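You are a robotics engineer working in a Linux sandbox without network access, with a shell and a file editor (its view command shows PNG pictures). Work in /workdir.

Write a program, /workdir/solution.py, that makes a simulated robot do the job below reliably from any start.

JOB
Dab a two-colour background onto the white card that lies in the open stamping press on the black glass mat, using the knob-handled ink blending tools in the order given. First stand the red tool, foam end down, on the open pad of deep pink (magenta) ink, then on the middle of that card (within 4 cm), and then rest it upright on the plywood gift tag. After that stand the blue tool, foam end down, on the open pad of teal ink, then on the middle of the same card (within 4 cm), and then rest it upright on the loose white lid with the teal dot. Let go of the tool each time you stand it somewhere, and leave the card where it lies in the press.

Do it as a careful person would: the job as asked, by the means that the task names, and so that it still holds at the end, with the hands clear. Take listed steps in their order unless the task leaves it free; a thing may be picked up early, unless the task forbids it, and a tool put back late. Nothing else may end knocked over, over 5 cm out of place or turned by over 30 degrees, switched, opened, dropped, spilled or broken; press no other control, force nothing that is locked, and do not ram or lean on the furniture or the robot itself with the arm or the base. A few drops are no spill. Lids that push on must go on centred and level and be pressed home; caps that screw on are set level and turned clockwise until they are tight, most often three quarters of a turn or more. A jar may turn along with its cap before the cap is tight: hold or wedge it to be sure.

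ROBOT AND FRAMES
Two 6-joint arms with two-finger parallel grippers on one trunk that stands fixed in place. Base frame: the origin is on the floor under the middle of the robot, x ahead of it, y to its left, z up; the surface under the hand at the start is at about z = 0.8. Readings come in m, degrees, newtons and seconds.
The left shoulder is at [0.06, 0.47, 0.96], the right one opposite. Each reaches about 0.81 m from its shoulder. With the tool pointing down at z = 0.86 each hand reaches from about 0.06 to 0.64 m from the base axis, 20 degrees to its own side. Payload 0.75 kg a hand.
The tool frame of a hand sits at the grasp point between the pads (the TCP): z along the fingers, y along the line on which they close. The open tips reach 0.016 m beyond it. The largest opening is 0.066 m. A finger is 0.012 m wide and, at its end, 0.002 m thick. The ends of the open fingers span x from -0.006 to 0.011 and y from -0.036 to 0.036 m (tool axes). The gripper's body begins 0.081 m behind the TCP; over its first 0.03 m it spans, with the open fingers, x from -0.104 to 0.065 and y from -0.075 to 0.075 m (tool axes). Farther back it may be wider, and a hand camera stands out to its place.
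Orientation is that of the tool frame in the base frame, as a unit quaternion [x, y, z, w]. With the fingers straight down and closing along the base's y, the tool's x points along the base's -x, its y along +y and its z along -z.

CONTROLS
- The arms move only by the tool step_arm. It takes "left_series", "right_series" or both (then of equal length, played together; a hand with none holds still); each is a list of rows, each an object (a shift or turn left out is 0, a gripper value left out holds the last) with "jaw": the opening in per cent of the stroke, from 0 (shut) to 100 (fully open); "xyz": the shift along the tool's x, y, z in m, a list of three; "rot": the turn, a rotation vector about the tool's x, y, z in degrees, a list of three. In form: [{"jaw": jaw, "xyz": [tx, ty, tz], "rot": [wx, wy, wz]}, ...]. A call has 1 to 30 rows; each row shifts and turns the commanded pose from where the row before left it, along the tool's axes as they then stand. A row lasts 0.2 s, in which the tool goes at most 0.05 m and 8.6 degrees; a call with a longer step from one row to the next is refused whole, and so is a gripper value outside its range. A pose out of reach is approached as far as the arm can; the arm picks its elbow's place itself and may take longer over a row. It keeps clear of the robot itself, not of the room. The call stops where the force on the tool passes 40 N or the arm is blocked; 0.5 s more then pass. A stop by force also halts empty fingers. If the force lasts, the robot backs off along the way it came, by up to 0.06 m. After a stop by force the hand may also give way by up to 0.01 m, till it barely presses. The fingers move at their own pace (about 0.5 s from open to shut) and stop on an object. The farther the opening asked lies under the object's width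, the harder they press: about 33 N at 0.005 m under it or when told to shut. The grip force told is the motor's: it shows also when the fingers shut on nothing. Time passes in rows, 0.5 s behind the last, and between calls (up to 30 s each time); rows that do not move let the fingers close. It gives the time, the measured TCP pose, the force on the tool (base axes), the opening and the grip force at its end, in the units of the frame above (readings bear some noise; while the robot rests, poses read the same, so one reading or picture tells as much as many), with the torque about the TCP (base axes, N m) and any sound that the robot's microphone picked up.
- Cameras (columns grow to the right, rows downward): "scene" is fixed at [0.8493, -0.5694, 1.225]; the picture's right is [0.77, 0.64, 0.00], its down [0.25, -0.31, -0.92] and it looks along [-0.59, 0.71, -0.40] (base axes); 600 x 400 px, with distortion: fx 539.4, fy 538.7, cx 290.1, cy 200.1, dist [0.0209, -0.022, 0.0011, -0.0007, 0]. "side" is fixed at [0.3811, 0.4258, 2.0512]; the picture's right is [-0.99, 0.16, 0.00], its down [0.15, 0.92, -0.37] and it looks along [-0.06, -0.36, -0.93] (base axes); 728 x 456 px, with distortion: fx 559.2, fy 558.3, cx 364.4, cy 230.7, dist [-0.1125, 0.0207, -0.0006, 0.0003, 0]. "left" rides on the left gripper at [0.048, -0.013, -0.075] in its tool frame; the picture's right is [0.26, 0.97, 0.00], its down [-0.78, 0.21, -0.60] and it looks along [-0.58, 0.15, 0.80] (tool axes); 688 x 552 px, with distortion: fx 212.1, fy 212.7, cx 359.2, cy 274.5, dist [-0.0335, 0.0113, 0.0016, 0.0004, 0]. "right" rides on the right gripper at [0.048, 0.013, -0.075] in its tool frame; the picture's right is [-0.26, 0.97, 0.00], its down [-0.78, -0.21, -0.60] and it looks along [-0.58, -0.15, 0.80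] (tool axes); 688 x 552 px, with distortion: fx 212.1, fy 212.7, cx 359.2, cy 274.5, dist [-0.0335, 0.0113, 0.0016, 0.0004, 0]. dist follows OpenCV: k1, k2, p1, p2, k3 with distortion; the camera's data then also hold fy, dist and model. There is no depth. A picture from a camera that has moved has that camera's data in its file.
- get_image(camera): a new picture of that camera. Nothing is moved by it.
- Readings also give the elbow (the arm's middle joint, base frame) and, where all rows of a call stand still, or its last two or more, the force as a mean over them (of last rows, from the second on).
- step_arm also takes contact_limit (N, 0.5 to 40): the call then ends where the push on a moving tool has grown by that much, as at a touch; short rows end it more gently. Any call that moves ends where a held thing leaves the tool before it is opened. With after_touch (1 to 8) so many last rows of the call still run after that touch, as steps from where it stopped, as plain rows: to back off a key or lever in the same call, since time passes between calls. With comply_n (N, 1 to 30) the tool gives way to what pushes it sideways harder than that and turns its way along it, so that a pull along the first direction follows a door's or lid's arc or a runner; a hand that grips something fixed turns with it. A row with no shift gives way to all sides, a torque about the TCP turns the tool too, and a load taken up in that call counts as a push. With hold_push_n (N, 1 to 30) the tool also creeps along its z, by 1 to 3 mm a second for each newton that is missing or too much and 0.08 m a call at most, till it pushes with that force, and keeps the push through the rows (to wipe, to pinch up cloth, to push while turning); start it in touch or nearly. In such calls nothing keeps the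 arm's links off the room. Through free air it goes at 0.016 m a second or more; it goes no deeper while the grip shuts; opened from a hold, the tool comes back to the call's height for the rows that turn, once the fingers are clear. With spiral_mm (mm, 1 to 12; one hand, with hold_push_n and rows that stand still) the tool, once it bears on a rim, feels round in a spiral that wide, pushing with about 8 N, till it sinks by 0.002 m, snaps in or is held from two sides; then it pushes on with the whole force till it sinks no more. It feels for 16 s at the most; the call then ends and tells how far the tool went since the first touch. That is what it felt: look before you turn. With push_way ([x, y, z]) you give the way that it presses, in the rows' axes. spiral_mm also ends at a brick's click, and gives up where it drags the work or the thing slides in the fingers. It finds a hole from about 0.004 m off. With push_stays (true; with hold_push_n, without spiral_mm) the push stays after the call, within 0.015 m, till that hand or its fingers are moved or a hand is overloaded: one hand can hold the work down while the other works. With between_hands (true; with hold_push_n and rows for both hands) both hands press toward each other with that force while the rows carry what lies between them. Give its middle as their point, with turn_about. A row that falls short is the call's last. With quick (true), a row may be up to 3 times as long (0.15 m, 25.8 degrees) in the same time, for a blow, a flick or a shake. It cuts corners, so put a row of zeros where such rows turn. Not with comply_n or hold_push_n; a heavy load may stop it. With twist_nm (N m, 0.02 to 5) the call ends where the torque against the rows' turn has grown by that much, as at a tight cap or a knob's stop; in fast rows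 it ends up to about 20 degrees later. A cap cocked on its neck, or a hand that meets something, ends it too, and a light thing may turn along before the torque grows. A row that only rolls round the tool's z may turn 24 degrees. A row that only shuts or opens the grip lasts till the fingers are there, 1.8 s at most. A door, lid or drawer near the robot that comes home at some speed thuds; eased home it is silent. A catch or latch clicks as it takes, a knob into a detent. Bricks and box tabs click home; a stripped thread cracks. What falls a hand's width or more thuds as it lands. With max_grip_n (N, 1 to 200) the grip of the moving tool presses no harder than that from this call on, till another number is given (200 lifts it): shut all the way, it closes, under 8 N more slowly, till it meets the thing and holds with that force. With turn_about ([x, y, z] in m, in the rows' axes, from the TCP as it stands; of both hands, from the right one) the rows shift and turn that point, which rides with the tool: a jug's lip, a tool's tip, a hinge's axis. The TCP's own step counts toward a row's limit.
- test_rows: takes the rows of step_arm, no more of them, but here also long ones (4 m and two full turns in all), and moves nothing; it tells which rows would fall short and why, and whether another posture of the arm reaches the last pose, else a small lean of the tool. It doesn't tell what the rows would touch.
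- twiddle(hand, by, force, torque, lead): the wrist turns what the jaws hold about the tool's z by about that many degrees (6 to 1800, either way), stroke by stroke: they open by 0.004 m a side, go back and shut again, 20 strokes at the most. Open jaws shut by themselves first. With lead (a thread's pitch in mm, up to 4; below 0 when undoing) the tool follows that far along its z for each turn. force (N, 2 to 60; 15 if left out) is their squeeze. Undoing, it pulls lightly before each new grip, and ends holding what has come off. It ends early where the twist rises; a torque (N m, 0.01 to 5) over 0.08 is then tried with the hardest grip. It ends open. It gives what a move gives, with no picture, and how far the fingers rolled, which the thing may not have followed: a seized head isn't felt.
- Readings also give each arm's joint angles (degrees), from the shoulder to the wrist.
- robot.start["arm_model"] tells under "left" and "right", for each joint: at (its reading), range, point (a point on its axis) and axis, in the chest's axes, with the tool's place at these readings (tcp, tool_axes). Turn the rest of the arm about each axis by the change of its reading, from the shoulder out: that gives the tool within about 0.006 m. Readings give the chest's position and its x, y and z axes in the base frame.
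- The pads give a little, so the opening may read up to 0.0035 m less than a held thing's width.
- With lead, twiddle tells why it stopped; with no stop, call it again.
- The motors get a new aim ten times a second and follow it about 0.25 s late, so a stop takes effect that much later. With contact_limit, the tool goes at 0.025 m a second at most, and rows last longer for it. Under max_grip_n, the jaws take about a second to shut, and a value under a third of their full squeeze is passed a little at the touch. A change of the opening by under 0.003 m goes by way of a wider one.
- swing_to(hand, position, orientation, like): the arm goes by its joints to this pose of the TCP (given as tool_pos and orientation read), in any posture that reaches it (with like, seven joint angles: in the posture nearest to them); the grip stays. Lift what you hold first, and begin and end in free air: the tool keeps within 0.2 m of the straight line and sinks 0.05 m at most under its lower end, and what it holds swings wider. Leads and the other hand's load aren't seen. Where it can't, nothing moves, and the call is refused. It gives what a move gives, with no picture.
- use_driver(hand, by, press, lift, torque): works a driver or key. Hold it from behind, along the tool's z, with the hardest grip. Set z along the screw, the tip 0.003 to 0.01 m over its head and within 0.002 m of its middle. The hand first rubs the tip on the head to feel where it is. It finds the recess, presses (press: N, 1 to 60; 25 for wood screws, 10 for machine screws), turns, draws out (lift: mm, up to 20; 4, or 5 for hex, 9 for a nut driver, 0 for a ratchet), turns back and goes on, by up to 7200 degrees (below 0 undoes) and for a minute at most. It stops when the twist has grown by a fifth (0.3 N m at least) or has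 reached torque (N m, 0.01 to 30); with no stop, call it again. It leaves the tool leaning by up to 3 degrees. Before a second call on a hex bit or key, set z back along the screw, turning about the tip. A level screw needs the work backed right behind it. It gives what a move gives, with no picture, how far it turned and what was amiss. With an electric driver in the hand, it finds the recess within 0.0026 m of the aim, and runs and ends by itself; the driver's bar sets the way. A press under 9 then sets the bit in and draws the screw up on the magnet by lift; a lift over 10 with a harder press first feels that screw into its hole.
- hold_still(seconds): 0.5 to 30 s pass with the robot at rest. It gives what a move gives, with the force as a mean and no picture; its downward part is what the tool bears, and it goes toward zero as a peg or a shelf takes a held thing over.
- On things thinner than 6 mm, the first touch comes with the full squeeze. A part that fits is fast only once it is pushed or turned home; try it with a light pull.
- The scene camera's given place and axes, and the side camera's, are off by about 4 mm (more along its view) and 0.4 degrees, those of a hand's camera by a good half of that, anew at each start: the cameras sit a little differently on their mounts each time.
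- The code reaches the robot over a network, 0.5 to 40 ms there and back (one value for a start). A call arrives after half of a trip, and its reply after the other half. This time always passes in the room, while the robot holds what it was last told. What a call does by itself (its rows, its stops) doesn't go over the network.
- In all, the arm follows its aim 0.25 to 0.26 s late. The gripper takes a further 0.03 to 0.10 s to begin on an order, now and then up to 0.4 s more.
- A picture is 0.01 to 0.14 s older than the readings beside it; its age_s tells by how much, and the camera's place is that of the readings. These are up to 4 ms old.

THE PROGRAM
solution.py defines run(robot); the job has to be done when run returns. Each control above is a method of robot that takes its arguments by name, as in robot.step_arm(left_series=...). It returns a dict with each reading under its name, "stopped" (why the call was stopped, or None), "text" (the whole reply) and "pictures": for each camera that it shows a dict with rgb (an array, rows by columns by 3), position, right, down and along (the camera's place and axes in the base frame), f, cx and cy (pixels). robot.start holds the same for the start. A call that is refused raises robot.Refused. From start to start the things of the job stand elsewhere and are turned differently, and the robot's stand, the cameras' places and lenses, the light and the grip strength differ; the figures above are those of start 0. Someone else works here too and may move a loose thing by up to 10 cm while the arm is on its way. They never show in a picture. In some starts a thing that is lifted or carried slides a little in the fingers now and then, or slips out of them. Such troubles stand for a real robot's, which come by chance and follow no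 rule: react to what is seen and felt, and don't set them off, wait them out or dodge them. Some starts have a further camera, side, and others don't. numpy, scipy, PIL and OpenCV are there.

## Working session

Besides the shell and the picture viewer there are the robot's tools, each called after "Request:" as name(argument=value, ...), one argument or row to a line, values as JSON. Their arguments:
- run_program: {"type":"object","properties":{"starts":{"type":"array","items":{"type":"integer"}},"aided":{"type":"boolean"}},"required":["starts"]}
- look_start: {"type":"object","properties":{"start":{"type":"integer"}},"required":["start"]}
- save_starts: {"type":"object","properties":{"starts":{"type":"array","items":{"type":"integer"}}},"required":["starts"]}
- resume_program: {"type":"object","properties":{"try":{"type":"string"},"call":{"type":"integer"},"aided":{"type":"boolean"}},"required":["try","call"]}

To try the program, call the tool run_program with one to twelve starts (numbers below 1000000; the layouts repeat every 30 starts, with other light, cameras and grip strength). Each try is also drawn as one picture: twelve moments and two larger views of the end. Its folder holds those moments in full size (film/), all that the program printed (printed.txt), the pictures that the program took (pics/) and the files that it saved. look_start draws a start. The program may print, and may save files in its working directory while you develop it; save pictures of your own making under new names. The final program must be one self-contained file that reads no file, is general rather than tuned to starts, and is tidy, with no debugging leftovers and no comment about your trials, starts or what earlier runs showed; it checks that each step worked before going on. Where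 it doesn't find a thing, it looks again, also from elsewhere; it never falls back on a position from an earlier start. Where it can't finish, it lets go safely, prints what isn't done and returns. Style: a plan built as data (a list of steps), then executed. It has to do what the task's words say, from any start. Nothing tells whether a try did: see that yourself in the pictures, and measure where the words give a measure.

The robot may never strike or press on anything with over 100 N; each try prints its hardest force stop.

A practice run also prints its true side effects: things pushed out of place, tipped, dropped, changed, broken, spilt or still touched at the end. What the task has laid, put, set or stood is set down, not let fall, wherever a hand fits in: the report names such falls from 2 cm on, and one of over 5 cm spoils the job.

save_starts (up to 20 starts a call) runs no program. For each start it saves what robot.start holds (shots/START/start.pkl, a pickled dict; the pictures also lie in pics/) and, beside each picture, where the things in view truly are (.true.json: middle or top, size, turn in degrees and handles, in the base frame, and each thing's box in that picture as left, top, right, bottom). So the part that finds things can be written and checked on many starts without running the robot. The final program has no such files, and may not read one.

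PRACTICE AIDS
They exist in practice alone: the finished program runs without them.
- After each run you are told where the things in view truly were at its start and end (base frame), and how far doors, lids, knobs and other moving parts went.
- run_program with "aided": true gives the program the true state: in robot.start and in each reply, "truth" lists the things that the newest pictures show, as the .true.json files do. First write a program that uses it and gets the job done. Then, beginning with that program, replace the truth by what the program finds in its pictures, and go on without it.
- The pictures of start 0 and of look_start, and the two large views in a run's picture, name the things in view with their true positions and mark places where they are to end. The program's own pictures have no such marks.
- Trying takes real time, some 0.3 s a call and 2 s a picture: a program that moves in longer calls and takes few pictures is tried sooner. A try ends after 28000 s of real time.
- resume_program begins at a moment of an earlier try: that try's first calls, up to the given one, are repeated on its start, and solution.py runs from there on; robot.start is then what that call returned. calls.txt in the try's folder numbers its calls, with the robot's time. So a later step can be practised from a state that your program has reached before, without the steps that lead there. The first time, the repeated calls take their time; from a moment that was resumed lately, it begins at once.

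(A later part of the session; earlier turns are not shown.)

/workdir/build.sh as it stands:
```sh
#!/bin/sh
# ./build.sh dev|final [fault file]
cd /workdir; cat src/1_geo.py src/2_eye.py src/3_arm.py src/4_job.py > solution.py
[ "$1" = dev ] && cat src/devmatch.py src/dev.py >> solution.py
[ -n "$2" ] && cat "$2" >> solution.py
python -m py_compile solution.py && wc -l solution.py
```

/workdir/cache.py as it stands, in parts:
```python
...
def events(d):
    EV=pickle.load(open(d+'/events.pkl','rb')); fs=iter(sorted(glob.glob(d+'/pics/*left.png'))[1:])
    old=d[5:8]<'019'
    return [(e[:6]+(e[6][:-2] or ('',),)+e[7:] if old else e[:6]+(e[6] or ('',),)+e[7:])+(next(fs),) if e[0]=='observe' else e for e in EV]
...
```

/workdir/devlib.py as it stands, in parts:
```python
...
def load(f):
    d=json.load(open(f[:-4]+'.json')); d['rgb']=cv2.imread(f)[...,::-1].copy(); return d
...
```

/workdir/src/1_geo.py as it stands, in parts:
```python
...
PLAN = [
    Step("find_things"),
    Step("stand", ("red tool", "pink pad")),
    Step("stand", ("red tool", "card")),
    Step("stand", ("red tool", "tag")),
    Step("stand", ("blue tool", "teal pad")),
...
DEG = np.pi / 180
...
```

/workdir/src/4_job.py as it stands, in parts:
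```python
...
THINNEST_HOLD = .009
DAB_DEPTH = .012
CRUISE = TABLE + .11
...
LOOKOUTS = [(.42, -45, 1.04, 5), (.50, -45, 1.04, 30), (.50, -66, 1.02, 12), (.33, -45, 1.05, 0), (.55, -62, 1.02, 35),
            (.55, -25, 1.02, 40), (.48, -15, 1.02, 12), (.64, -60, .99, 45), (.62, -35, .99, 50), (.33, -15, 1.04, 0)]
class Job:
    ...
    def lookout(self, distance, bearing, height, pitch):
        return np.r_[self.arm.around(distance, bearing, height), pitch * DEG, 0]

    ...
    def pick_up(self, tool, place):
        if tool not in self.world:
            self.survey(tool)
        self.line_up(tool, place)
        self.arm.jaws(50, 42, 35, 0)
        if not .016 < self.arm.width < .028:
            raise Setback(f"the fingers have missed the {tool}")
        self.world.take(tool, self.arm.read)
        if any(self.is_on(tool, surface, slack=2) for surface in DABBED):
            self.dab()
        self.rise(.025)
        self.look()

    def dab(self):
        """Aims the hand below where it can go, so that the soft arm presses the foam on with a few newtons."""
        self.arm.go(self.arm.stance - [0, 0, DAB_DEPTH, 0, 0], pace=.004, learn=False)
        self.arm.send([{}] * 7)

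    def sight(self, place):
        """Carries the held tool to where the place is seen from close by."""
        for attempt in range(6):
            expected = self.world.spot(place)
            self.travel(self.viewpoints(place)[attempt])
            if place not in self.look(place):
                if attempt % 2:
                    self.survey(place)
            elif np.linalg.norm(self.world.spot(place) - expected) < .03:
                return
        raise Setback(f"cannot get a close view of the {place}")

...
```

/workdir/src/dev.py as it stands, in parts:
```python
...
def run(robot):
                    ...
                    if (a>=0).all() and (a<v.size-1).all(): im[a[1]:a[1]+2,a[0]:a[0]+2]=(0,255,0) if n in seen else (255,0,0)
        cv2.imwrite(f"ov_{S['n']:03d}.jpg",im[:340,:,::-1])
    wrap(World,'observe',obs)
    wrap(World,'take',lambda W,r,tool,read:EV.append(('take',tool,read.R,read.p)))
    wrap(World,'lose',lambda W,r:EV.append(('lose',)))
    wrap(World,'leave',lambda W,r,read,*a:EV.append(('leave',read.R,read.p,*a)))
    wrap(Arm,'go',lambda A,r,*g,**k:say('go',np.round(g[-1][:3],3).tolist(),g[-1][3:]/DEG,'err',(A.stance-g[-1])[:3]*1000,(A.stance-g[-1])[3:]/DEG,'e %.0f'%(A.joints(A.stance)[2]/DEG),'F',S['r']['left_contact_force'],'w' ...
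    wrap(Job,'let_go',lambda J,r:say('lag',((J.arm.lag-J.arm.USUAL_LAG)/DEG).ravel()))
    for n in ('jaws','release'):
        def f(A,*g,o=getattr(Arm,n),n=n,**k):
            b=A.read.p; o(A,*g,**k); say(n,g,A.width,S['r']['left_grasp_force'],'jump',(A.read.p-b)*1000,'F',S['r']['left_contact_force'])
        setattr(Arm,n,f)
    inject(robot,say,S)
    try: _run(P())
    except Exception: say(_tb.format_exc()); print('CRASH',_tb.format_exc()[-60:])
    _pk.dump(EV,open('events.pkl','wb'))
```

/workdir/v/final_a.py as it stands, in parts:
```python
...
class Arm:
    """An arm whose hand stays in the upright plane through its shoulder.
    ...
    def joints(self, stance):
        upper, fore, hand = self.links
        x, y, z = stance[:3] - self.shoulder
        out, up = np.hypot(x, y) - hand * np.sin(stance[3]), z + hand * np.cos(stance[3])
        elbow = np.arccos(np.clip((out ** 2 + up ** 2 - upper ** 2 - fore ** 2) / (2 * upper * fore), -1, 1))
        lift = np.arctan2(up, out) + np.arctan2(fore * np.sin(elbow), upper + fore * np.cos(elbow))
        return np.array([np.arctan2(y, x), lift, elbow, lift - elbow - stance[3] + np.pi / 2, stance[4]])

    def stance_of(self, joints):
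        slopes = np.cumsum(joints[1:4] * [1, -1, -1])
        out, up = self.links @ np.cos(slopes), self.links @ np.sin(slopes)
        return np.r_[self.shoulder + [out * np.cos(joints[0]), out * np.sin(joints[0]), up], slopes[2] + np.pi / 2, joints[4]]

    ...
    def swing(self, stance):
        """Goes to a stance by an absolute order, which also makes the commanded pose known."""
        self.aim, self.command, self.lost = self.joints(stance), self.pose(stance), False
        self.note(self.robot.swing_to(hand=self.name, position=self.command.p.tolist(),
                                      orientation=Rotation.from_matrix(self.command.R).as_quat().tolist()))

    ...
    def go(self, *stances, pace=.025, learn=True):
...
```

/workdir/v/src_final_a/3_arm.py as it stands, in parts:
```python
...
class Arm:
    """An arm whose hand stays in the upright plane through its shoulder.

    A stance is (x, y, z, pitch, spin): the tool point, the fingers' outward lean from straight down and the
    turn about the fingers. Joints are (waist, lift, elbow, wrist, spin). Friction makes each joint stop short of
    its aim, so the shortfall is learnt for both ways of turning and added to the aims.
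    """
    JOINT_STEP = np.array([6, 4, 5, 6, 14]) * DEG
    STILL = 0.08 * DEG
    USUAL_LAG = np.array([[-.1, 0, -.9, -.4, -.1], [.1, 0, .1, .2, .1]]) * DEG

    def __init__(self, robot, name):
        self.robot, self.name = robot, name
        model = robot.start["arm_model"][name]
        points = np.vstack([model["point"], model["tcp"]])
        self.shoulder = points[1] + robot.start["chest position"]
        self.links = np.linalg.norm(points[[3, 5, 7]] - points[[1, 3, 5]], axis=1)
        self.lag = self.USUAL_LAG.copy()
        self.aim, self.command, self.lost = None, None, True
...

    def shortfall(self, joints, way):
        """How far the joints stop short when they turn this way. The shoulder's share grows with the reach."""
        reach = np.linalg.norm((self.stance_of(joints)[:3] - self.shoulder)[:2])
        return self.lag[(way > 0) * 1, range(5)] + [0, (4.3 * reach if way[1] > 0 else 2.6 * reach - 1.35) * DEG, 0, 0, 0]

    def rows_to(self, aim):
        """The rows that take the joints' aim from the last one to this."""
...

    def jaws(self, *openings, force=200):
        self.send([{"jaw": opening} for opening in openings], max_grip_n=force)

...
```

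```bash
cd /workdir && cat > t24.py <<'E'
import sys,pickle,numpy as np
np.set_printoptions(precision=4,suppress=True,linewidth=200)
for d in sys.argv[1:]:
    EV=pickle.load(open(d+'/events.pkl','rb')); last={}
    print(d)
    for e in EV:
        if e[0]=='observe' and e[7]:
            for t in e[7]:
                if 'blending' in t['name']: continue
                c=np.array(t['centre'])
                if t['name'] in last and np.linalg.norm(c-last[t['name']])>.0015: print('  call',e[1],t['name'],(c-last[t['name']])*1000,'at',c)
                last[t['name']]=c
E
python3 t24.py runs/033_start*; sed -n 128p runs/033_start18/trace.txt; sed -n 130,142p runs/033_start10/trace.txt | cut -c1-260; grep -A4 "== dab" runs/033_start12/trace.txt | cut -c1-130 | grep -v "^--"; python3 - <<'E'
import cv2,numpy as np
cv2.imwrite('/workdir/v/a.png',np.vstack([cv2.imread(f'/workdir/runs/033_start18/ov_{n}.jpg') for n in (102,107)]))
E
```

```text
runs/033_start10
  call 115 teal ink pad [-11.   6.   0.] at [0.264 0.114 0.809]
runs/033_start12
  call 108 teal ink pad [4. 5. 0.] at [0.274 0.064 0.809]
runs/033_start18
  call 107 teal ink pad [-14.  16.   0.] at [0.342 0.127 0.809]
  call 135 card panel [-2.  0.  0.] at [0.716 0.184 0.81 ]
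runs/033_start20
[107 143.6] look [ 1.8 -3.7 -0.7] [-2.1  2.1 -1.2] pink*1.00/0.5 teal:0.04/0.3 lid*1.00/1.0 card*0.96/0.9 red *0.83/1.0 tag*0.73/0.8 HELD 0.78 knob [ 1.9  1.6 -1.8] axis 82 tilt [ 12.3 -14.2] footz 0.8489 TRUE z 0.8475 tilt 21  CARD [-29.  21.]
[109 140.5] go [0.274, 0.1, 0.871] [28.3  5.5] err [ 0.1 -0.9  0.3] [-0.1 -0.1] e 110 F [-6.4, 12.6, 2.2] w 0.0659
[110 140.5] look [-2.5  1.5  2.3] [ 0.5 -1.2  4.9] pink*0.91/0.5 teal*1.00/0.8 lid*1.00/0.4 card:0.82/0.2 red *0.88/0.8 blue*0.98/1.0 tag*0.93/0.2   
[111 142.5] jaws (50, 42, 35, 0) 0.0198 33.4 jump [ 0.2 -1.6  0.5] F [-7.9, 11.6, 0.8]
[111 142.5] == dab
[112 144.5] go [0.274, 0.097, 0.859] [28.5  5.7] err [ 1.5 -6.9 10.7] [ 1.9 -0.3] e 110 F [-1.4, -1.2, 21.9] w 0.0195
[114 148.2] go [0.275, 0.089, 0.894] [30.4  5.4] err [-0.4  0.1  0.8] [-0.3  0.1] e 109 F [0.1, 1.3, -11.4] w 0.0189
[115 148.2] look [-2.8  1.3  2.2] [-0.5 -1.5  3.8] pink*0.92/1.0 teal:0.50/0.4 lid*1.00/0.5 card*0.64/0.5 tag*1.00/0.3 HELD 1.00 knob [ 4.3 -1.  -6. ] axis 44 tilt [ 8.8 -8.6] footz 0.8442 TRUE z 0.8465 tilt 14  CARD [-31.6  19.1]
[115 148.2] == hover card
[116 153.0] go [0.627, 0.246, 0.906] [44.  11.1] err [-1.2  1.5  1. ] [-0.  -0.1] e 76 F [-18.9, 6.5, -0.3] w 0.0189
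[117 153.0] look [0. 0. 2.] [ 1.  -1.7  8.9] card*0.87/0.7 HELD 1.00 knob [ 4.2 -0.4 -6. ] axis 44 tilt [-0.3 -2.9] footz 0.8583 TRUE z 0.8545 tilt 0  CARD [-31.8  19.1]
[118 155.4] go [0.681, 0.225, 0.873] [44.7  6.9] err [-1.3  1.4  0. ] [0.  0.3] e 59 F [5.4, -0.7, 5.8] w 0.0189
[119 155.4] look [-0.5 -0.3  2.4] [ 4.1 -1.3  6.3] card*0.88/0.4 HELD 1.00 knob [ 4.3 -1.  -5.8] axis 45 tilt [-0.2  0.4] footz 0.8213 TRUE z 0.8205 tilt 3  CARD [-31.9  19.1]
[120 157.2] go [0.677, 0.225, 0.867] [44.5  7.7] err [-0.1  0.3 -0.4] [-0.1  0.1] e 59 F [7.5, -1.8, 4.5] w 0.0189
[ 36  49.1] == dab
[ 37  51.1] go [0.434, 0.062, 0.864] [37.2 -2.2] err [ 2.3 -1.2 11.5] [1. 0.] e 87 F [0.9, -0.3, 13.6] w 0.0193
[ 39  54.7] go [0.436, 0.061, 0.9] [38.5 -2.2] err [ 1.4 -1.1  0.5] [ 0.2 -0.2] e 86 F [-0.3, 0.1, -9.7] w 0.0193
[ 40  54.7] look [ 0.2 -1.5 -0. ] [-5.8 -1.9  0.2] pink*1.00/0.4 lid*1.00/0.3 card*0.88/0.8 tag*0.95/1.0 HELD 0.84 knob [ 4.  -0.6
[ 40  54.7] == hover card
[ 59  79.7] == dab
[ 60  81.6] go [0.678, 0.186, 0.856] [69.7 -0. ] err [ 3.6 -1.2 11.6] [ 1.4 -0.1] e 70 F [-8.6, 5.2, 8.4] w 0.0196
[ 62  85.3] go [0.682, 0.185, 0.893] [71.2 -0.2] err [-0.2  0.2  0.8] [ 0.2 -0.2] e 71 F [18.1, -7.2, -8.8] w 0.0196
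[ 63  85.3] look [ 0.1 -0.3  0.3] [ 0.2 -5.8  1.8] card*1.00/0.4 HELD 0.96 knob [ 2.5 -0.7 -3.6] axis 70 tilt [-1.8 -0.4] footz 0.
[ 63  85.3] == hover tag
[104 142.7] == dab
[105 144.7] go [0.278, 0.053, 0.866] [37.5 -1.4] err [ 1.4 -4.9 11.4] [ 1.8 -0.3] e 108 F [0.3, 1.9, 19.3] w 0.0196
[107 148.3] go [0.282, 0.05, 0.901] [39.3 -1.5] err [-0.2 -0.4  0.4] [-0.2 -0.4] e 106 F [0.1, -0.3, -10.8] w 0.019
[108 148.3] look [ 0.2 -1.4  1.3] [-7.7 -4.2 -1.1] pink*0.79/1.0 teal*1.00/0.5 lid*1.00/0.6 card*0.93/0.5 HELD 0.97 knob [ 3.4 -0.
[108 148.3] == hover card
[127 174.1] == dab
[128 176.0] go [0.671, 0.181, 0.854] [34.7 -2.3] err [ 3.5 -0.4 10.6] [ 1.3 -0. ] e 42 F [9.7, -4.0, 11.0] w 0.0193
[130 179.9] go [0.675, 0.18, 0.89] [36.1 -2.3] err [ 0.7 -0.7  2.8] [ 0.1 -0.1] e 39 F [-0.1, 1.0, -8.5] w 0.0193
[131 179.9] look [ 1.6 -1.   2.2] [8.5 2.  1.2] card*0.82/0.4 HELD 0.97 knob [ 3.  -0.8 -3.2] axis 37 tilt [-0.  -2.1] footz 0.835
[131 179.9] == hover lid
```

View /workdir/v/a.png

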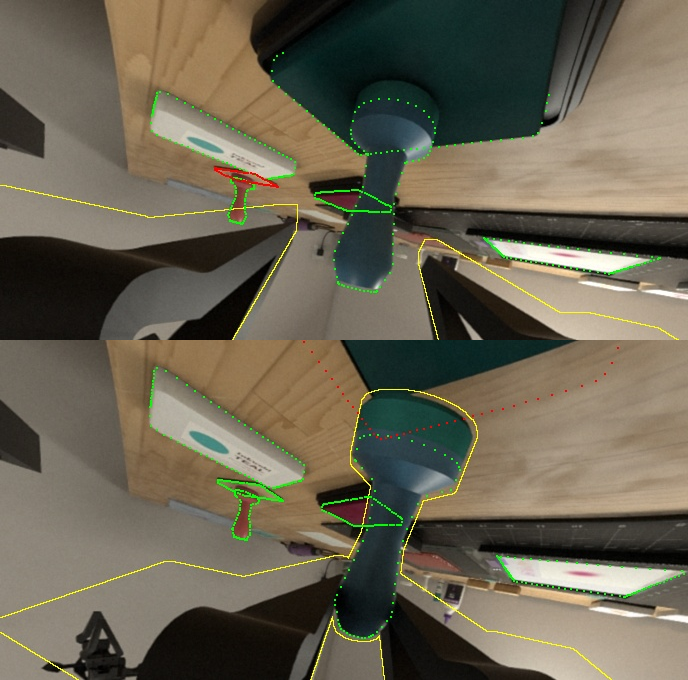

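```bash
cd /workdir && cat > src/fault_stiff.py <<'E'


def inject(robot,say,S):
    o=Arm.send; D=[]
    def send(A,rows,**k):
        o(A,rows,**k)
        if A.name=='left' and A.aim is not None:
            D.append((A.aim.copy(),A.joints(A.stance),S['r']['left_contact_force'],S['r']['left_ft_torque'],A.read.p,A.read.R,A.links,A.shoulder))
            _pk.dump(D,open('stiff.pkl','wb'))
    Arm.send=send
    def find(J):
        right = Arm(J.robot, "right")
        right.swing(np.r_[right.shoulder + [.2, -.03, .14], 0, 0])
        A=J.arm; A.swing(J.lookout(*LOOKOUTS[0]))
        rng=np.random.default_rng(0)
        for k in range(8):
            base=J.lookout(rng.uniform(.42,.62),rng.uniform(-60,-25),1.0,rng.uniform(35,65))
            A.go(base)
            for j in range(4):
                A.go(A.stance_of(A.joints(base)+rng.choice([-1,1],5)*[1,2,2,3,3]*DEG))
                A.send([{}]*3)
    Job.find_things=find
    del PLAN[1:]
E
./build.sh dev src/fault_stiff.py
```

```text
1099 solution.py
```

Request:
run_program(
  starts=[18],
  aided=true,
)

```text
start 18: the program ran to its end; ended at 109 s after 74 calls; force stops 0; side effects: none; picture: runs/034_start18/film.png
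truly, at the start (base frame, m): ink blending tool middle [0.475, 0.16, 0.835], turned -88.0 degrees; pink ink pad middle [0.481, -0.041, 0.809], turned 3.0 degrees; card panel middle [0.717, 0.184, 0.81], its own corners [[0.646, 0.236, 0.81], [0.648, 0.127, 0.81], [0.789, 0.131, 0.81], [0.787, 0.24, 0.81]], 100% lying open; plywood gift tag middle [0.404, -0.202, 0.801], turned 63.0 degrees; ink blending tool middle [0.359, 0.217, 0.835], turned -83.0 degrees; teal ink pad middle [0.356, 0.111, 0.809], turned 175.0 degrees; teal ink pad lid middle [0.35, -0.08, 0.806], turned -90.0 degrees; grey ink pad lid middle [0.579, -0.072, 0.82], turned 2.0 degrees; grey ink pad middle [0.579, -0.072, 0.814], turned 2.0 degrees; background stamp middle [0.72, -0.064, 0.817], turned -89.0 degrees; masking tape strip middle [0.692, 0.076, 0.813], turned -90.0 degrees; lilac ink pad middle [0.709, 0.346, 0.814], turned -105.0 degrees
truly, at the end (base frame, m): ink blending tool middle [0.475, 0.16, 0.835], turned -88.0 degrees; pink ink pad middle [0.481, -0.041, 0.809], turned 3.0 degrees; card panel middle [0.717, 0.184, 0.81], its own corners [[0.646, 0.236, 0.81], [0.648, 0.127, 0.81], [0.789, 0.131, 0.81], [0.787, 0.24, 0.81]], 100% lying open; plywood gift tag middle [0.404, -0.202, 0.801], turned 63.0 degrees; ink blending tool middle [0.359, 0.217, 0.835], turned -83.0 degrees; teal ink pad middle [0.356, 0.111, 0.809], turned 175.0 degrees; teal ink pad lid middle [0.35, -0.08, 0.806], turned -90.0 degrees; grey ink pad lid middle [0.579, -0.072, 0.82], turned 2.0 degrees; grey ink pad middle [0.579, -0.072, 0.814], turned 2.0 degrees; cleaning cloth middle [0.455, -0.674, 0.803], its own corners [[0.346, -0.577, 0.803], [0.355, -0.772, 0.803], [0.551, -0.764,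 0.806], [0.543, -0.57, 0.803]], 100% lying open; masking tape strip middle [0.692, 0.076, 0.813], turned -90.0 degrees; background stamp middle [0.72, -0.064, 0.817], turned -89.0 degrees; stamping press lid middle [0.749, -0.046, 0.812], turned to 181.0 degrees (shut 0.0, open 181.0); foam pad middle [0.749, -0.055, 0.807], its own corners [[0.636, 0.023, 0.807], [0.644, -0.143, 0.806], [0.862, -0.133, 0.807], [0.854, 0.033, 0.807]], 100% lying open
truly, parts that move: stamping press lid turns from 0 (shut) to 181 (open) degrees: 181 at the start, 181 to 181 on the way, 181 at the end
```

```bash
cd /workdir && cat > t25.py <<'E'
import pickle,numpy as np
np.set_printoptions(precision=2,suppress=True,linewidth=200)
D=pickle.load(open('runs/034_start18/stiff.pkl','rb'))
X=[];Y=[];L=[]
for aim,q,F,T,p,R,links,sh in D:
    sl=np.cumsum(q[1:4]*[1,-1,-1]); out=np.array([np.cos(q[0]),np.sin(q[0]),0]); ax=np.cross(out,[0,0,1])  # positive = raises
    pts=[sh]
    for l,s in zip(links,sl): pts.append(pts[-1]+l*(np.cos(s)*out+np.sin(s)*np.array([0,0,1])))
    Y.append([ -(np.cross(p-c,F)+T)@ax for c in pts[:3]]); X.append((aim-q)[1:4]*[1,-1,-1]); L.append([(p-c)@out for c in pts[:3]])
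X,Y,L=map(np.array,(X,Y,L))
for j in range(3):
    A=np.c_[X[:,j],L[:,j],np.ones(len(X))]; c,*_=np.linalg.lstsq(A,Y[:,j],rcond=None)
    print(j,'k,lever,const',c,'resid',np.std(A@c-Y[:,j]).round(2),'torque range',np.percentile(Y[:,j],[10,90]),'aim-q deg',np.degrees(np.percentile(X[:,j],[10,90])))
for j in range(3): print(np.c_[np.degrees(X[:24,j]),Y[:24,j]].T)
E
python3 t25.py
```

```text
0 k,lever,const [121.75  -2.67  -0.55] resid 1.37 torque range [-2.82  4.24] aim-q deg [0.25 2.6 ]
1 k,lever,const [309.79  14.08  -6.29] resid 1.78 torque range [-2.92  3.72] aim-q deg [-0.47  0.6 ]
2 k,lever,const [-7.4  -0.33  0.21] resid 1.37 torque range [-1.54  1.72] aim-q deg [0.07 0.73]
[[ 0.43  0.15  0.17  2.19  2.12  0.25  0.32  2.39  2.3   1.9   1.69  1.66  0.17  0.21  1.69  1.65  0.2   0.25  0.46  2.6   2.58  2.64  2.57  2.56]
 [-0.84  0.89  0.93  0.62  0.52  1.02  0.09  4.22  3.79  0.45  3.63  3.62 -0.73 -0.56  2.18  2.53 -2.09 -2.47 -0.24  2.2   2.69  5.01  4.31  2.03]]
[[-0.11  0.83  0.81  0.21  0.31  0.66  0.48  0.57  0.68 -0.28  0.88  0.87  0.46  0.39 -0.05 -0.03 -0.37 -0.37  0.6   0.08  0.03  0.31  0.3  -0.25]
 [ 1.    4.88  4.24 -4.49 -4.27  4.92  3.44  2.5   2.07 -3.92  2.87  2.97  1.69  1.88 -0.87 -0.02 -1.82 -2.33  3.79 -2.92 -1.46  3.65  2.96 -2.54]]
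[[ 0.89  0.08  0.07  0.22  0.19  0.13  0.24  0.72  0.47  0.37 -0.12 -0.19  0.33  0.36  0.56  0.58  0.4   0.49  0.63 -0.19  0.1   0.68  0.64  0.69]
 [ 1.09  2.81  2.38 -2.85 -2.72  2.75  2.13  0.77  0.6  -2.16  0.54  0.58  1.26  1.33 -1.24 -0.83 -0.61 -0.78  2.   -1.99 -1.27  1.12  0.86 -1.22]]
```

```bash
cd /workdir && cat >> t25.py <<'E'
W=np.array([[np.dot(F,[np.cos(q[0]),np.sin(q[0]),0]),F[2],np.dot(T,np.cross([np.cos(q[0]),np.sin(q[0]),0],[0,0,1]))] for aim,q,F,T,*_ in D])
print(W[:24].T)
E
python3 t25.py | tail -3; grep -c . runs/034_start18/trace.txt
```

```text
[[ -5.83 -16.56 -14.    18.81  17.65 -15.73 -12.73   3.23   3.61  14.36   2.28   1.88  -7.77  -7.87   9.51   7.76  -0.39   0.13 -16.29  17.78  13.39  -0.22   0.58  17.52]
 [  1.8   -3.1   -3.     0.9    0.9   -3.6   -1.4   -6.4   -5.6    0.6   -8.9   -9.     1.6    1.2   -5.2   -6.1    4.7    5.7   -0.6   -3.2   -4.2   -8.7   -7.4   -0.2 ]
 [ -0.35   0.3    0.29  -0.38  -0.32   0.28   0.16  -0.37  -0.36  -0.09   0.29   0.33  -0.36  -0.36   0.33   0.31   0.16   0.13  -0.06   0.35   0.31   0.35   0.3   -0.34]]
40
```

```bash
cd /workdir && python3 - <<'E'
import re
a=open('src/3_arm.py').read()
a=a.replace('''    STILL = 0.08 * DEG
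''','''    STILL = 0.08 * DEG
    SHOULDER_STIFFNESS = 220
''')
a=a.replace('''    def shortfall(self, joints, way):
        """How far the joints stop short when they turn this way. The shoulder's share grows with the reach."""
        reach = np.linalg.norm((self.stance_of(joints)[:3] - self.shoulder)[:2])
''','''    def reach(self, joints):
        return np.linalg.norm((self.stance_of(joints)[:3] - self.shoulder)[:2])

    def shortfall(self, joints, way):
        """How far the joints stop short when they turn this way. The shoulder's share grows with the reach."""
        reach = self.reach(joints)
''')
a=a.replace('''    def jaws(self''','''    def bear_down(self, force):
        """Presses the held thing on for two seconds. The shoulder alone drives, as the other joints would push sideways."""
        at, downward = self.joints(self.stance), np.array([1, -1, 1, 1, 1])
        spring = [0, force * self.reach(at) / self.SHOULDER_STIFFNESS, 0, 0, 0]
        self.send(self.rows_to(at + self.shortfall(at, downward) - spring) + [{}] * 8)

    def jaws(self''')
open('src/3_arm.py','w').write(a)
j=open('src/4_job.py').read()
j=j.replace("DAB_DEPTH = .012","DAB_FORCE = 5")
j=j.replace("            self.dab()\n","            self.arm.bear_down(DAB_FORCE)\n")
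i=j.index("    def dab(self):"); k=j.index("    def sight(self")
j=j[:i]+j[k:]
open('src/4_job.py','w').write(j)
d=open('src/dev.py').read()
d=d.replace("for n in ('jaws','release'):","for n in ('jaws','release','bear_down'):")
open('src/dev.py','w').write(d)
E
./build.sh dev
```

```text
1081 solution.py
```

Request:
run_program(
  starts=[18,10,12,20],
  aided=true,
)

```text
start 18: the program ran to its end; ended at 211 s after 149 calls; force stops 0; side effects: none; picture: runs/035_start18/film.png
truly, at the start (base frame, m): ink blending tool middle [0.475, 0.16, 0.835], turned -88.0 degrees; pink ink pad middle [0.481, -0.041, 0.809], turned 3.0 degrees; card panel middle [0.717, 0.184, 0.81], its own corners [[0.646, 0.236, 0.81], [0.648, 0.127, 0.81], [0.789, 0.131, 0.81], [0.787, 0.24, 0.81]], 100% lying open; plywood gift tag middle [0.404, -0.202, 0.801], turned 63.0 degrees; ink blending tool middle [0.359, 0.217, 0.835], turned -83.0 degrees; teal ink pad middle [0.356, 0.111, 0.809], turned 175.0 degrees; teal ink pad lid middle [0.35, -0.08, 0.806], turned -90.0 degrees; grey ink pad lid middle [0.579, -0.072, 0.82], turned 2.0 degrees; grey ink pad middle [0.579, -0.072, 0.814], turned 2.0 degrees; background stamp middle [0.72, -0.064, 0.817], turned -89.0 degrees; masking tape strip middle [0.692, 0.076, 0.813], turned -90.0 degrees; lilac ink pad middle [0.709, 0.346, 0.814], turned -105.0 degrees
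truly, at the end (base frame, m): ink blending tool middle [0.406, -0.204, 0.838], turned -116.0 degrees; pink ink pad middle [0.481, -0.041, 0.809], turned 3.0 degrees; card panel middle [0.718, 0.184, 0.81], its own corners [[0.646, 0.237, 0.81], [0.649, 0.128, 0.81], [0.79, 0.132, 0.81], [0.787, 0.241, 0.81]], 100% lying open; plywood gift tag middle [0.404, -0.202, 0.801], turned 63.0 degrees; ink blending tool middle [0.352, -0.081, 0.848], turned -132.0 degrees; teal ink pad middle [0.351, 0.114, 0.809], turned 174.0 degrees; teal ink pad lid middle [0.35, -0.08, 0.806], turned -90.0 degrees; cleaning cloth middle [0.455, -0.674, 0.803], its own corners [[0.346, -0.577, 0.803], [0.355, -0.772, 0.803], [0.551, -0.764, 0.806], [0.543, -0.57, 0.803]], 100% lying open; grey ink pad lid middle [0.579, -0.072, 0.82], turned 2.0 degrees; grey ink pad middle [0.579, -0.072, 0.814], turned 2.0 degrees; masking tape strip middle [0.692, 0.076, 0.813], turned -90.0 degrees
truly, parts that move: stamping press lid turns from 0 (shut) to 181 (open) degrees: 181 at the start, 181 to 181 on the way, 181 at the end; tools drawer slides from 0 (shut) to 340 (open) mm: 0 at the start, 0 to 0 on the way, 0 at the end

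start 10: the program ran to its end; ended at 199 s after 147 calls; force stops 0; side effects: none; picture: runs/035_start10/film.png
truly, at the start (base frame, m): ink blending tool middle [0.462, 0.216, 0.835], turned 7.0 degrees; pink ink pad middle [0.418, 0.086, 0.809], turned -83.0 degrees; card panel middle [0.667, 0.234, 0.81], its own corners [[0.596, 0.286, 0.81], [0.598, 0.177, 0.81], [0.739, 0.181, 0.81], [0.737, 0.29, 0.81]], 100% lying open; plywood gift tag middle [0.413, -0.004, 0.801], turned -102.0 degrees; ink blending tool middle [0.298, 0.22, 0.835], turned 136.0 degrees; teal ink pad middle [0.275, 0.108, 0.809], turned -172.0 degrees; teal ink pad lid middle [0.3, -0.03, 0.806], turned -90.0 degrees; grey ink pad lid middle [0.529, -0.022, 0.82], turned 2.0 degrees; grey ink pad middle [0.529, -0.022, 0.814], turned 2.0 degrees; background stamp middle [0.67, -0.014, 0.817], turned -89.0 degrees; masking tape strip middle [0.642, 0.126, 0.813], turned -90.0 degrees; stamping press lid middle [0.699, 0.004, 0.812], turned to 181.0 degrees (shut 0.0, open 181.0); foam pad middle [0.699, -0.005, 0.807], its own corners [[0.586, 0.073, 0.807], [0.594, -0.093, 0.806], [0.812, -0.083, 0.807], [0.804, 0.083, 0.807]], 100% lying open; spare card panel middle [0.62, -0.3, 0.8], its own corners [[0.553, -0.243, 0.8], [0.547, -0.35, 0.8], [0.687, -0.358, 0.8], [0.693, -0.25, 0.8]], 100% lying open; lilac ink pad middle [0.659, 0.396, 0.814], turned -105.0 degrees; stamping press middle [0.698, 0.21, 0.812], turned -90.0 degrees
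truly, at the end (base frame, m): ink blending tool middle [0.415, -0.005, 0.838], turned -15.0 degrees; pink ink pad middle [0.418, 0.086, 0.809], turned -83.0 degrees; card panel middle [0.668, 0.234, 0.81], its own corners [[0.596, 0.287, 0.81], [0.598, 0.178, 0.81], [0.739, 0.181, 0.81], [0.737, 0.29, 0.81]], 100% lying open; plywood gift tag middle [0.413, -0.004, 0.801], turned -102.0 degrees; ink blending tool middle [0.301, -0.031, 0.848], turned 125.0 degrees; teal ink pad middle [0.275, 0.108, 0.809], turned -172.0 degrees; teal ink pad lid middle [0.3, -0.03, 0.806], turned -90.0 degrees; grey ink pad lid middle [0.529, -0.022, 0.82], turned 2.0 degrees; grey ink pad middle [0.529, -0.022, 0.814], turned 2.0 degrees; cleaning cloth middle [0.405, -0.624, 0.803], its own corners [[0.296, -0.527, 0.803], [0.305, -0.722, 0.803], [0.501, -0.714, 0.806], [0.493, -0.52, 0.803]], 100% lying open; masking tape strip middle [0.642, 0.126, 0.813], turned -90.0 degrees; scrap paper sheet middle [0.698, 0.212, 0.809], its own corners [[0.589, 0.294, 0.809], [0.59, 0.129, 0.809], [0.807, 0.13, 0.809], [0.806, 0.296, 0.809]], 100% lying open; stamping press middle [0.698, 0.21, 0.812], turned -90.0 degrees; glass craft mat middle [0.708, 0.156, 0.802], turned -90.0 degrees; background stamp middle [0.67, -0.014, 0.817], turned -89.0 degrees; lilac ink pad middle [0.659, 0.396, 0.814], turned -105.0 degrees
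truly, parts that move: stamping press lid turns from 0 (shut) to 181 (open) degrees: 181 at the start, 181 to 181 on the way, 181 at the end

start 12: the program ran to its end; ended at 249 s after 177 calls; force stops 1, the hardest at 40 N; side effects: none; picture: runs/035_start12/film.png
truly, at the start (base frame, m): ink blending tool middle [0.449, 0.157, 0.835], turned -120.0 degrees; pink ink pad middle [0.425, 0.066, 0.809], turned -97.0 degrees; card panel middle [0.667, 0.184, 0.81], its own corners [[0.596, 0.237, 0.81], [0.598, 0.128, 0.81], [0.739, 0.131, 0.81], [0.737, 0.24, 0.81]], 100% lying open; plywood gift tag middle [0.437, -0.209, 0.801], turned 88.0 degrees; ink blending tool middle [0.261, 0.18, 0.835], turned -14.0 degrees; teal ink pad middle [0.27, 0.059, 0.809], turned 90.0 degrees; teal ink pad lid middle [0.3, -0.08, 0.806], turned -90.0 degrees; grey ink pad lid middle [0.529, -0.072, 0.82], turned 2.0 degrees; grey ink pad middle [0.529, -0.072, 0.814], turned 2.0 degrees; masking tape strip middle [0.642, 0.076, 0.813], turned -90.0 degrees
truly, at the end (base frame, m): ink blending tool middle [0.438, -0.209, 0.838], turned -135.0 degrees; pink ink pad middle [0.42, -0.006, 0.809], turned -76.0 degrees; card panel middle [0.667, 0.184, 0.81], its own corners [[0.596, 0.237, 0.81], [0.598, 0.128, 0.81], [0.739, 0.131, 0.81], [0.737, 0.24, 0.81]], 100% lying open; plywood gift tag middle [0.437, -0.209, 0.801], turned 88.0 degrees; ink blending tool middle [0.302, -0.082, 0.848], turned -17.0 degrees; teal ink pad middle [0.27, 0.059, 0.809], turned 90.0 degrees; teal ink pad lid middle [0.3, -0.08, 0.806], turned -90.0 degrees; grey ink pad lid middle [0.529, -0.072, 0.82], turned 2.0 degrees; cleaning cloth middle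 [0.405, -0.674, 0.803], its own corners [[0.296, -0.577, 0.803], [0.305, -0.772, 0.803], [0.502, -0.764, 0.806], [0.493, -0.57, 0.803]], 100% lying open; grey ink pad middle [0.529, -0.072, 0.814], turned 2.0 degrees; masking tape strip middle [0.642, 0.076, 0.813], turned -90.0 degrees; scrap paper sheet middle [0.698, 0.162, 0.809], its own corners [[0.589, 0.244, 0.809], [0.59, 0.079, 0.809], [0.807, 0.08, 0.809], [0.806, 0.246, 0.809]], 100% lying open; stamping press middle [0.698, 0.16, 0.812], turned -90.0 degrees; lilac ink pad middle [0.659, 0.346, 0.814], turned -105.0 degrees; glass craft mat middle [0.708, 0.107, 0.802], turned -90.0 degrees; background stamp middle [0.67, -0.063, 0.817], turned -89.0 degrees
truly, parts that move: stamping press lid turns from 0 (shut) to 181 (open) degrees: 181 at the start, 181 to 181 on the way, 181 at the end

start 20: the program ran to its end; ended at 218 s after 152 calls; force stops 0; side effects: none; picture: runs/035_start20/film.png
truly, at the start (base frame, m): ink blending tool middle [0.511, 0.181, 0.835], turned -17.0 degrees; pink ink pad middle [0.483, 0.06, 0.809], turned 100.0 degrees; card panel middle [0.717, 0.184, 0.81], its own corners [[0.646, 0.236, 0.81], [0.648, 0.127, 0.81], [0.789, 0.131, 0.81], [0.787, 0.24, 0.81]], 100% lying open; plywood gift tag middle [0.454, -0.155, 0.801], turned -113.0 degrees; ink blending tool middle [0.358, 0.227, 0.835], turned -51.0 degrees; teal ink pad middle [0.321, 0.078, 0.809], turned 13.0 degrees; teal ink pad lid middle [0.35, -0.08, 0.806], turned -90.0 degrees; grey ink pad lid middle [0.579, -0.072, 0.82], turned 2.0 degrees; grey ink pad middle [0.579, -0.072, 0.814], turned 2.0 degrees; masking tape strip middle [0.692, 0.076, 0.813],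 turned -90.0 degrees; lilac ink pad middle [0.709, 0.346, 0.814], turned -105.0 degrees; stamping press middle [0.748, 0.16, 0.812], turned -90.0 degrees; scrap paper sheet middle [0.748, 0.162, 0.809], its own corners [[0.639, 0.244, 0.809], [0.64, 0.079, 0.809], [0.857, 0.08, 0.809], [0.856, 0.245, 0.809]], 100% lying open
truly, at the end (base frame, m): ink blending tool middle [0.455, -0.159, 0.838], turned -41.0 degrees; pink ink pad middle [0.483, 0.06, 0.809], turned 100.0 degrees; card panel middle [0.718, 0.184, 0.81], its own corners [[0.646, 0.237, 0.81], [0.648, 0.128, 0.81], [0.789, 0.131, 0.81], [0.787, 0.24, 0.81]], 100% lying open; plywood gift tag middle [0.454, -0.155, 0.801], turned -113.0 degrees; ink blending tool middle [0.349, -0.082, 0.848], turned -72.0 degrees; teal ink pad middle [0.321, 0.078, 0.809], turned 13.0 degrees; teal ink pad lid middle [0.35, -0.08, 0.806], turned -90.0 degrees; grey ink pad lid middle [0.579, -0.072, 0.82], turned 2.0 degrees; cleaning cloth middle [0.455, -0.674, 0.803], its own corners [[0.346, -0.577, 0.803], [0.355, -0.772, 0.803], [0.551, -0.764, 0.806], [0.543, -0.57, 0.803]], 100% lying open; grey ink pad middle [0.579, -0.072, 0.814], turned 2.0 degrees; masking tape strip middle [0.692, 0.076, 0.813], turned -90.0 degrees
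truly, parts that move: stamping press lid turns from 0 (shut) to 181 (open) degrees: 181 at the start, 181 to 181 on the way, 181 at the end
```

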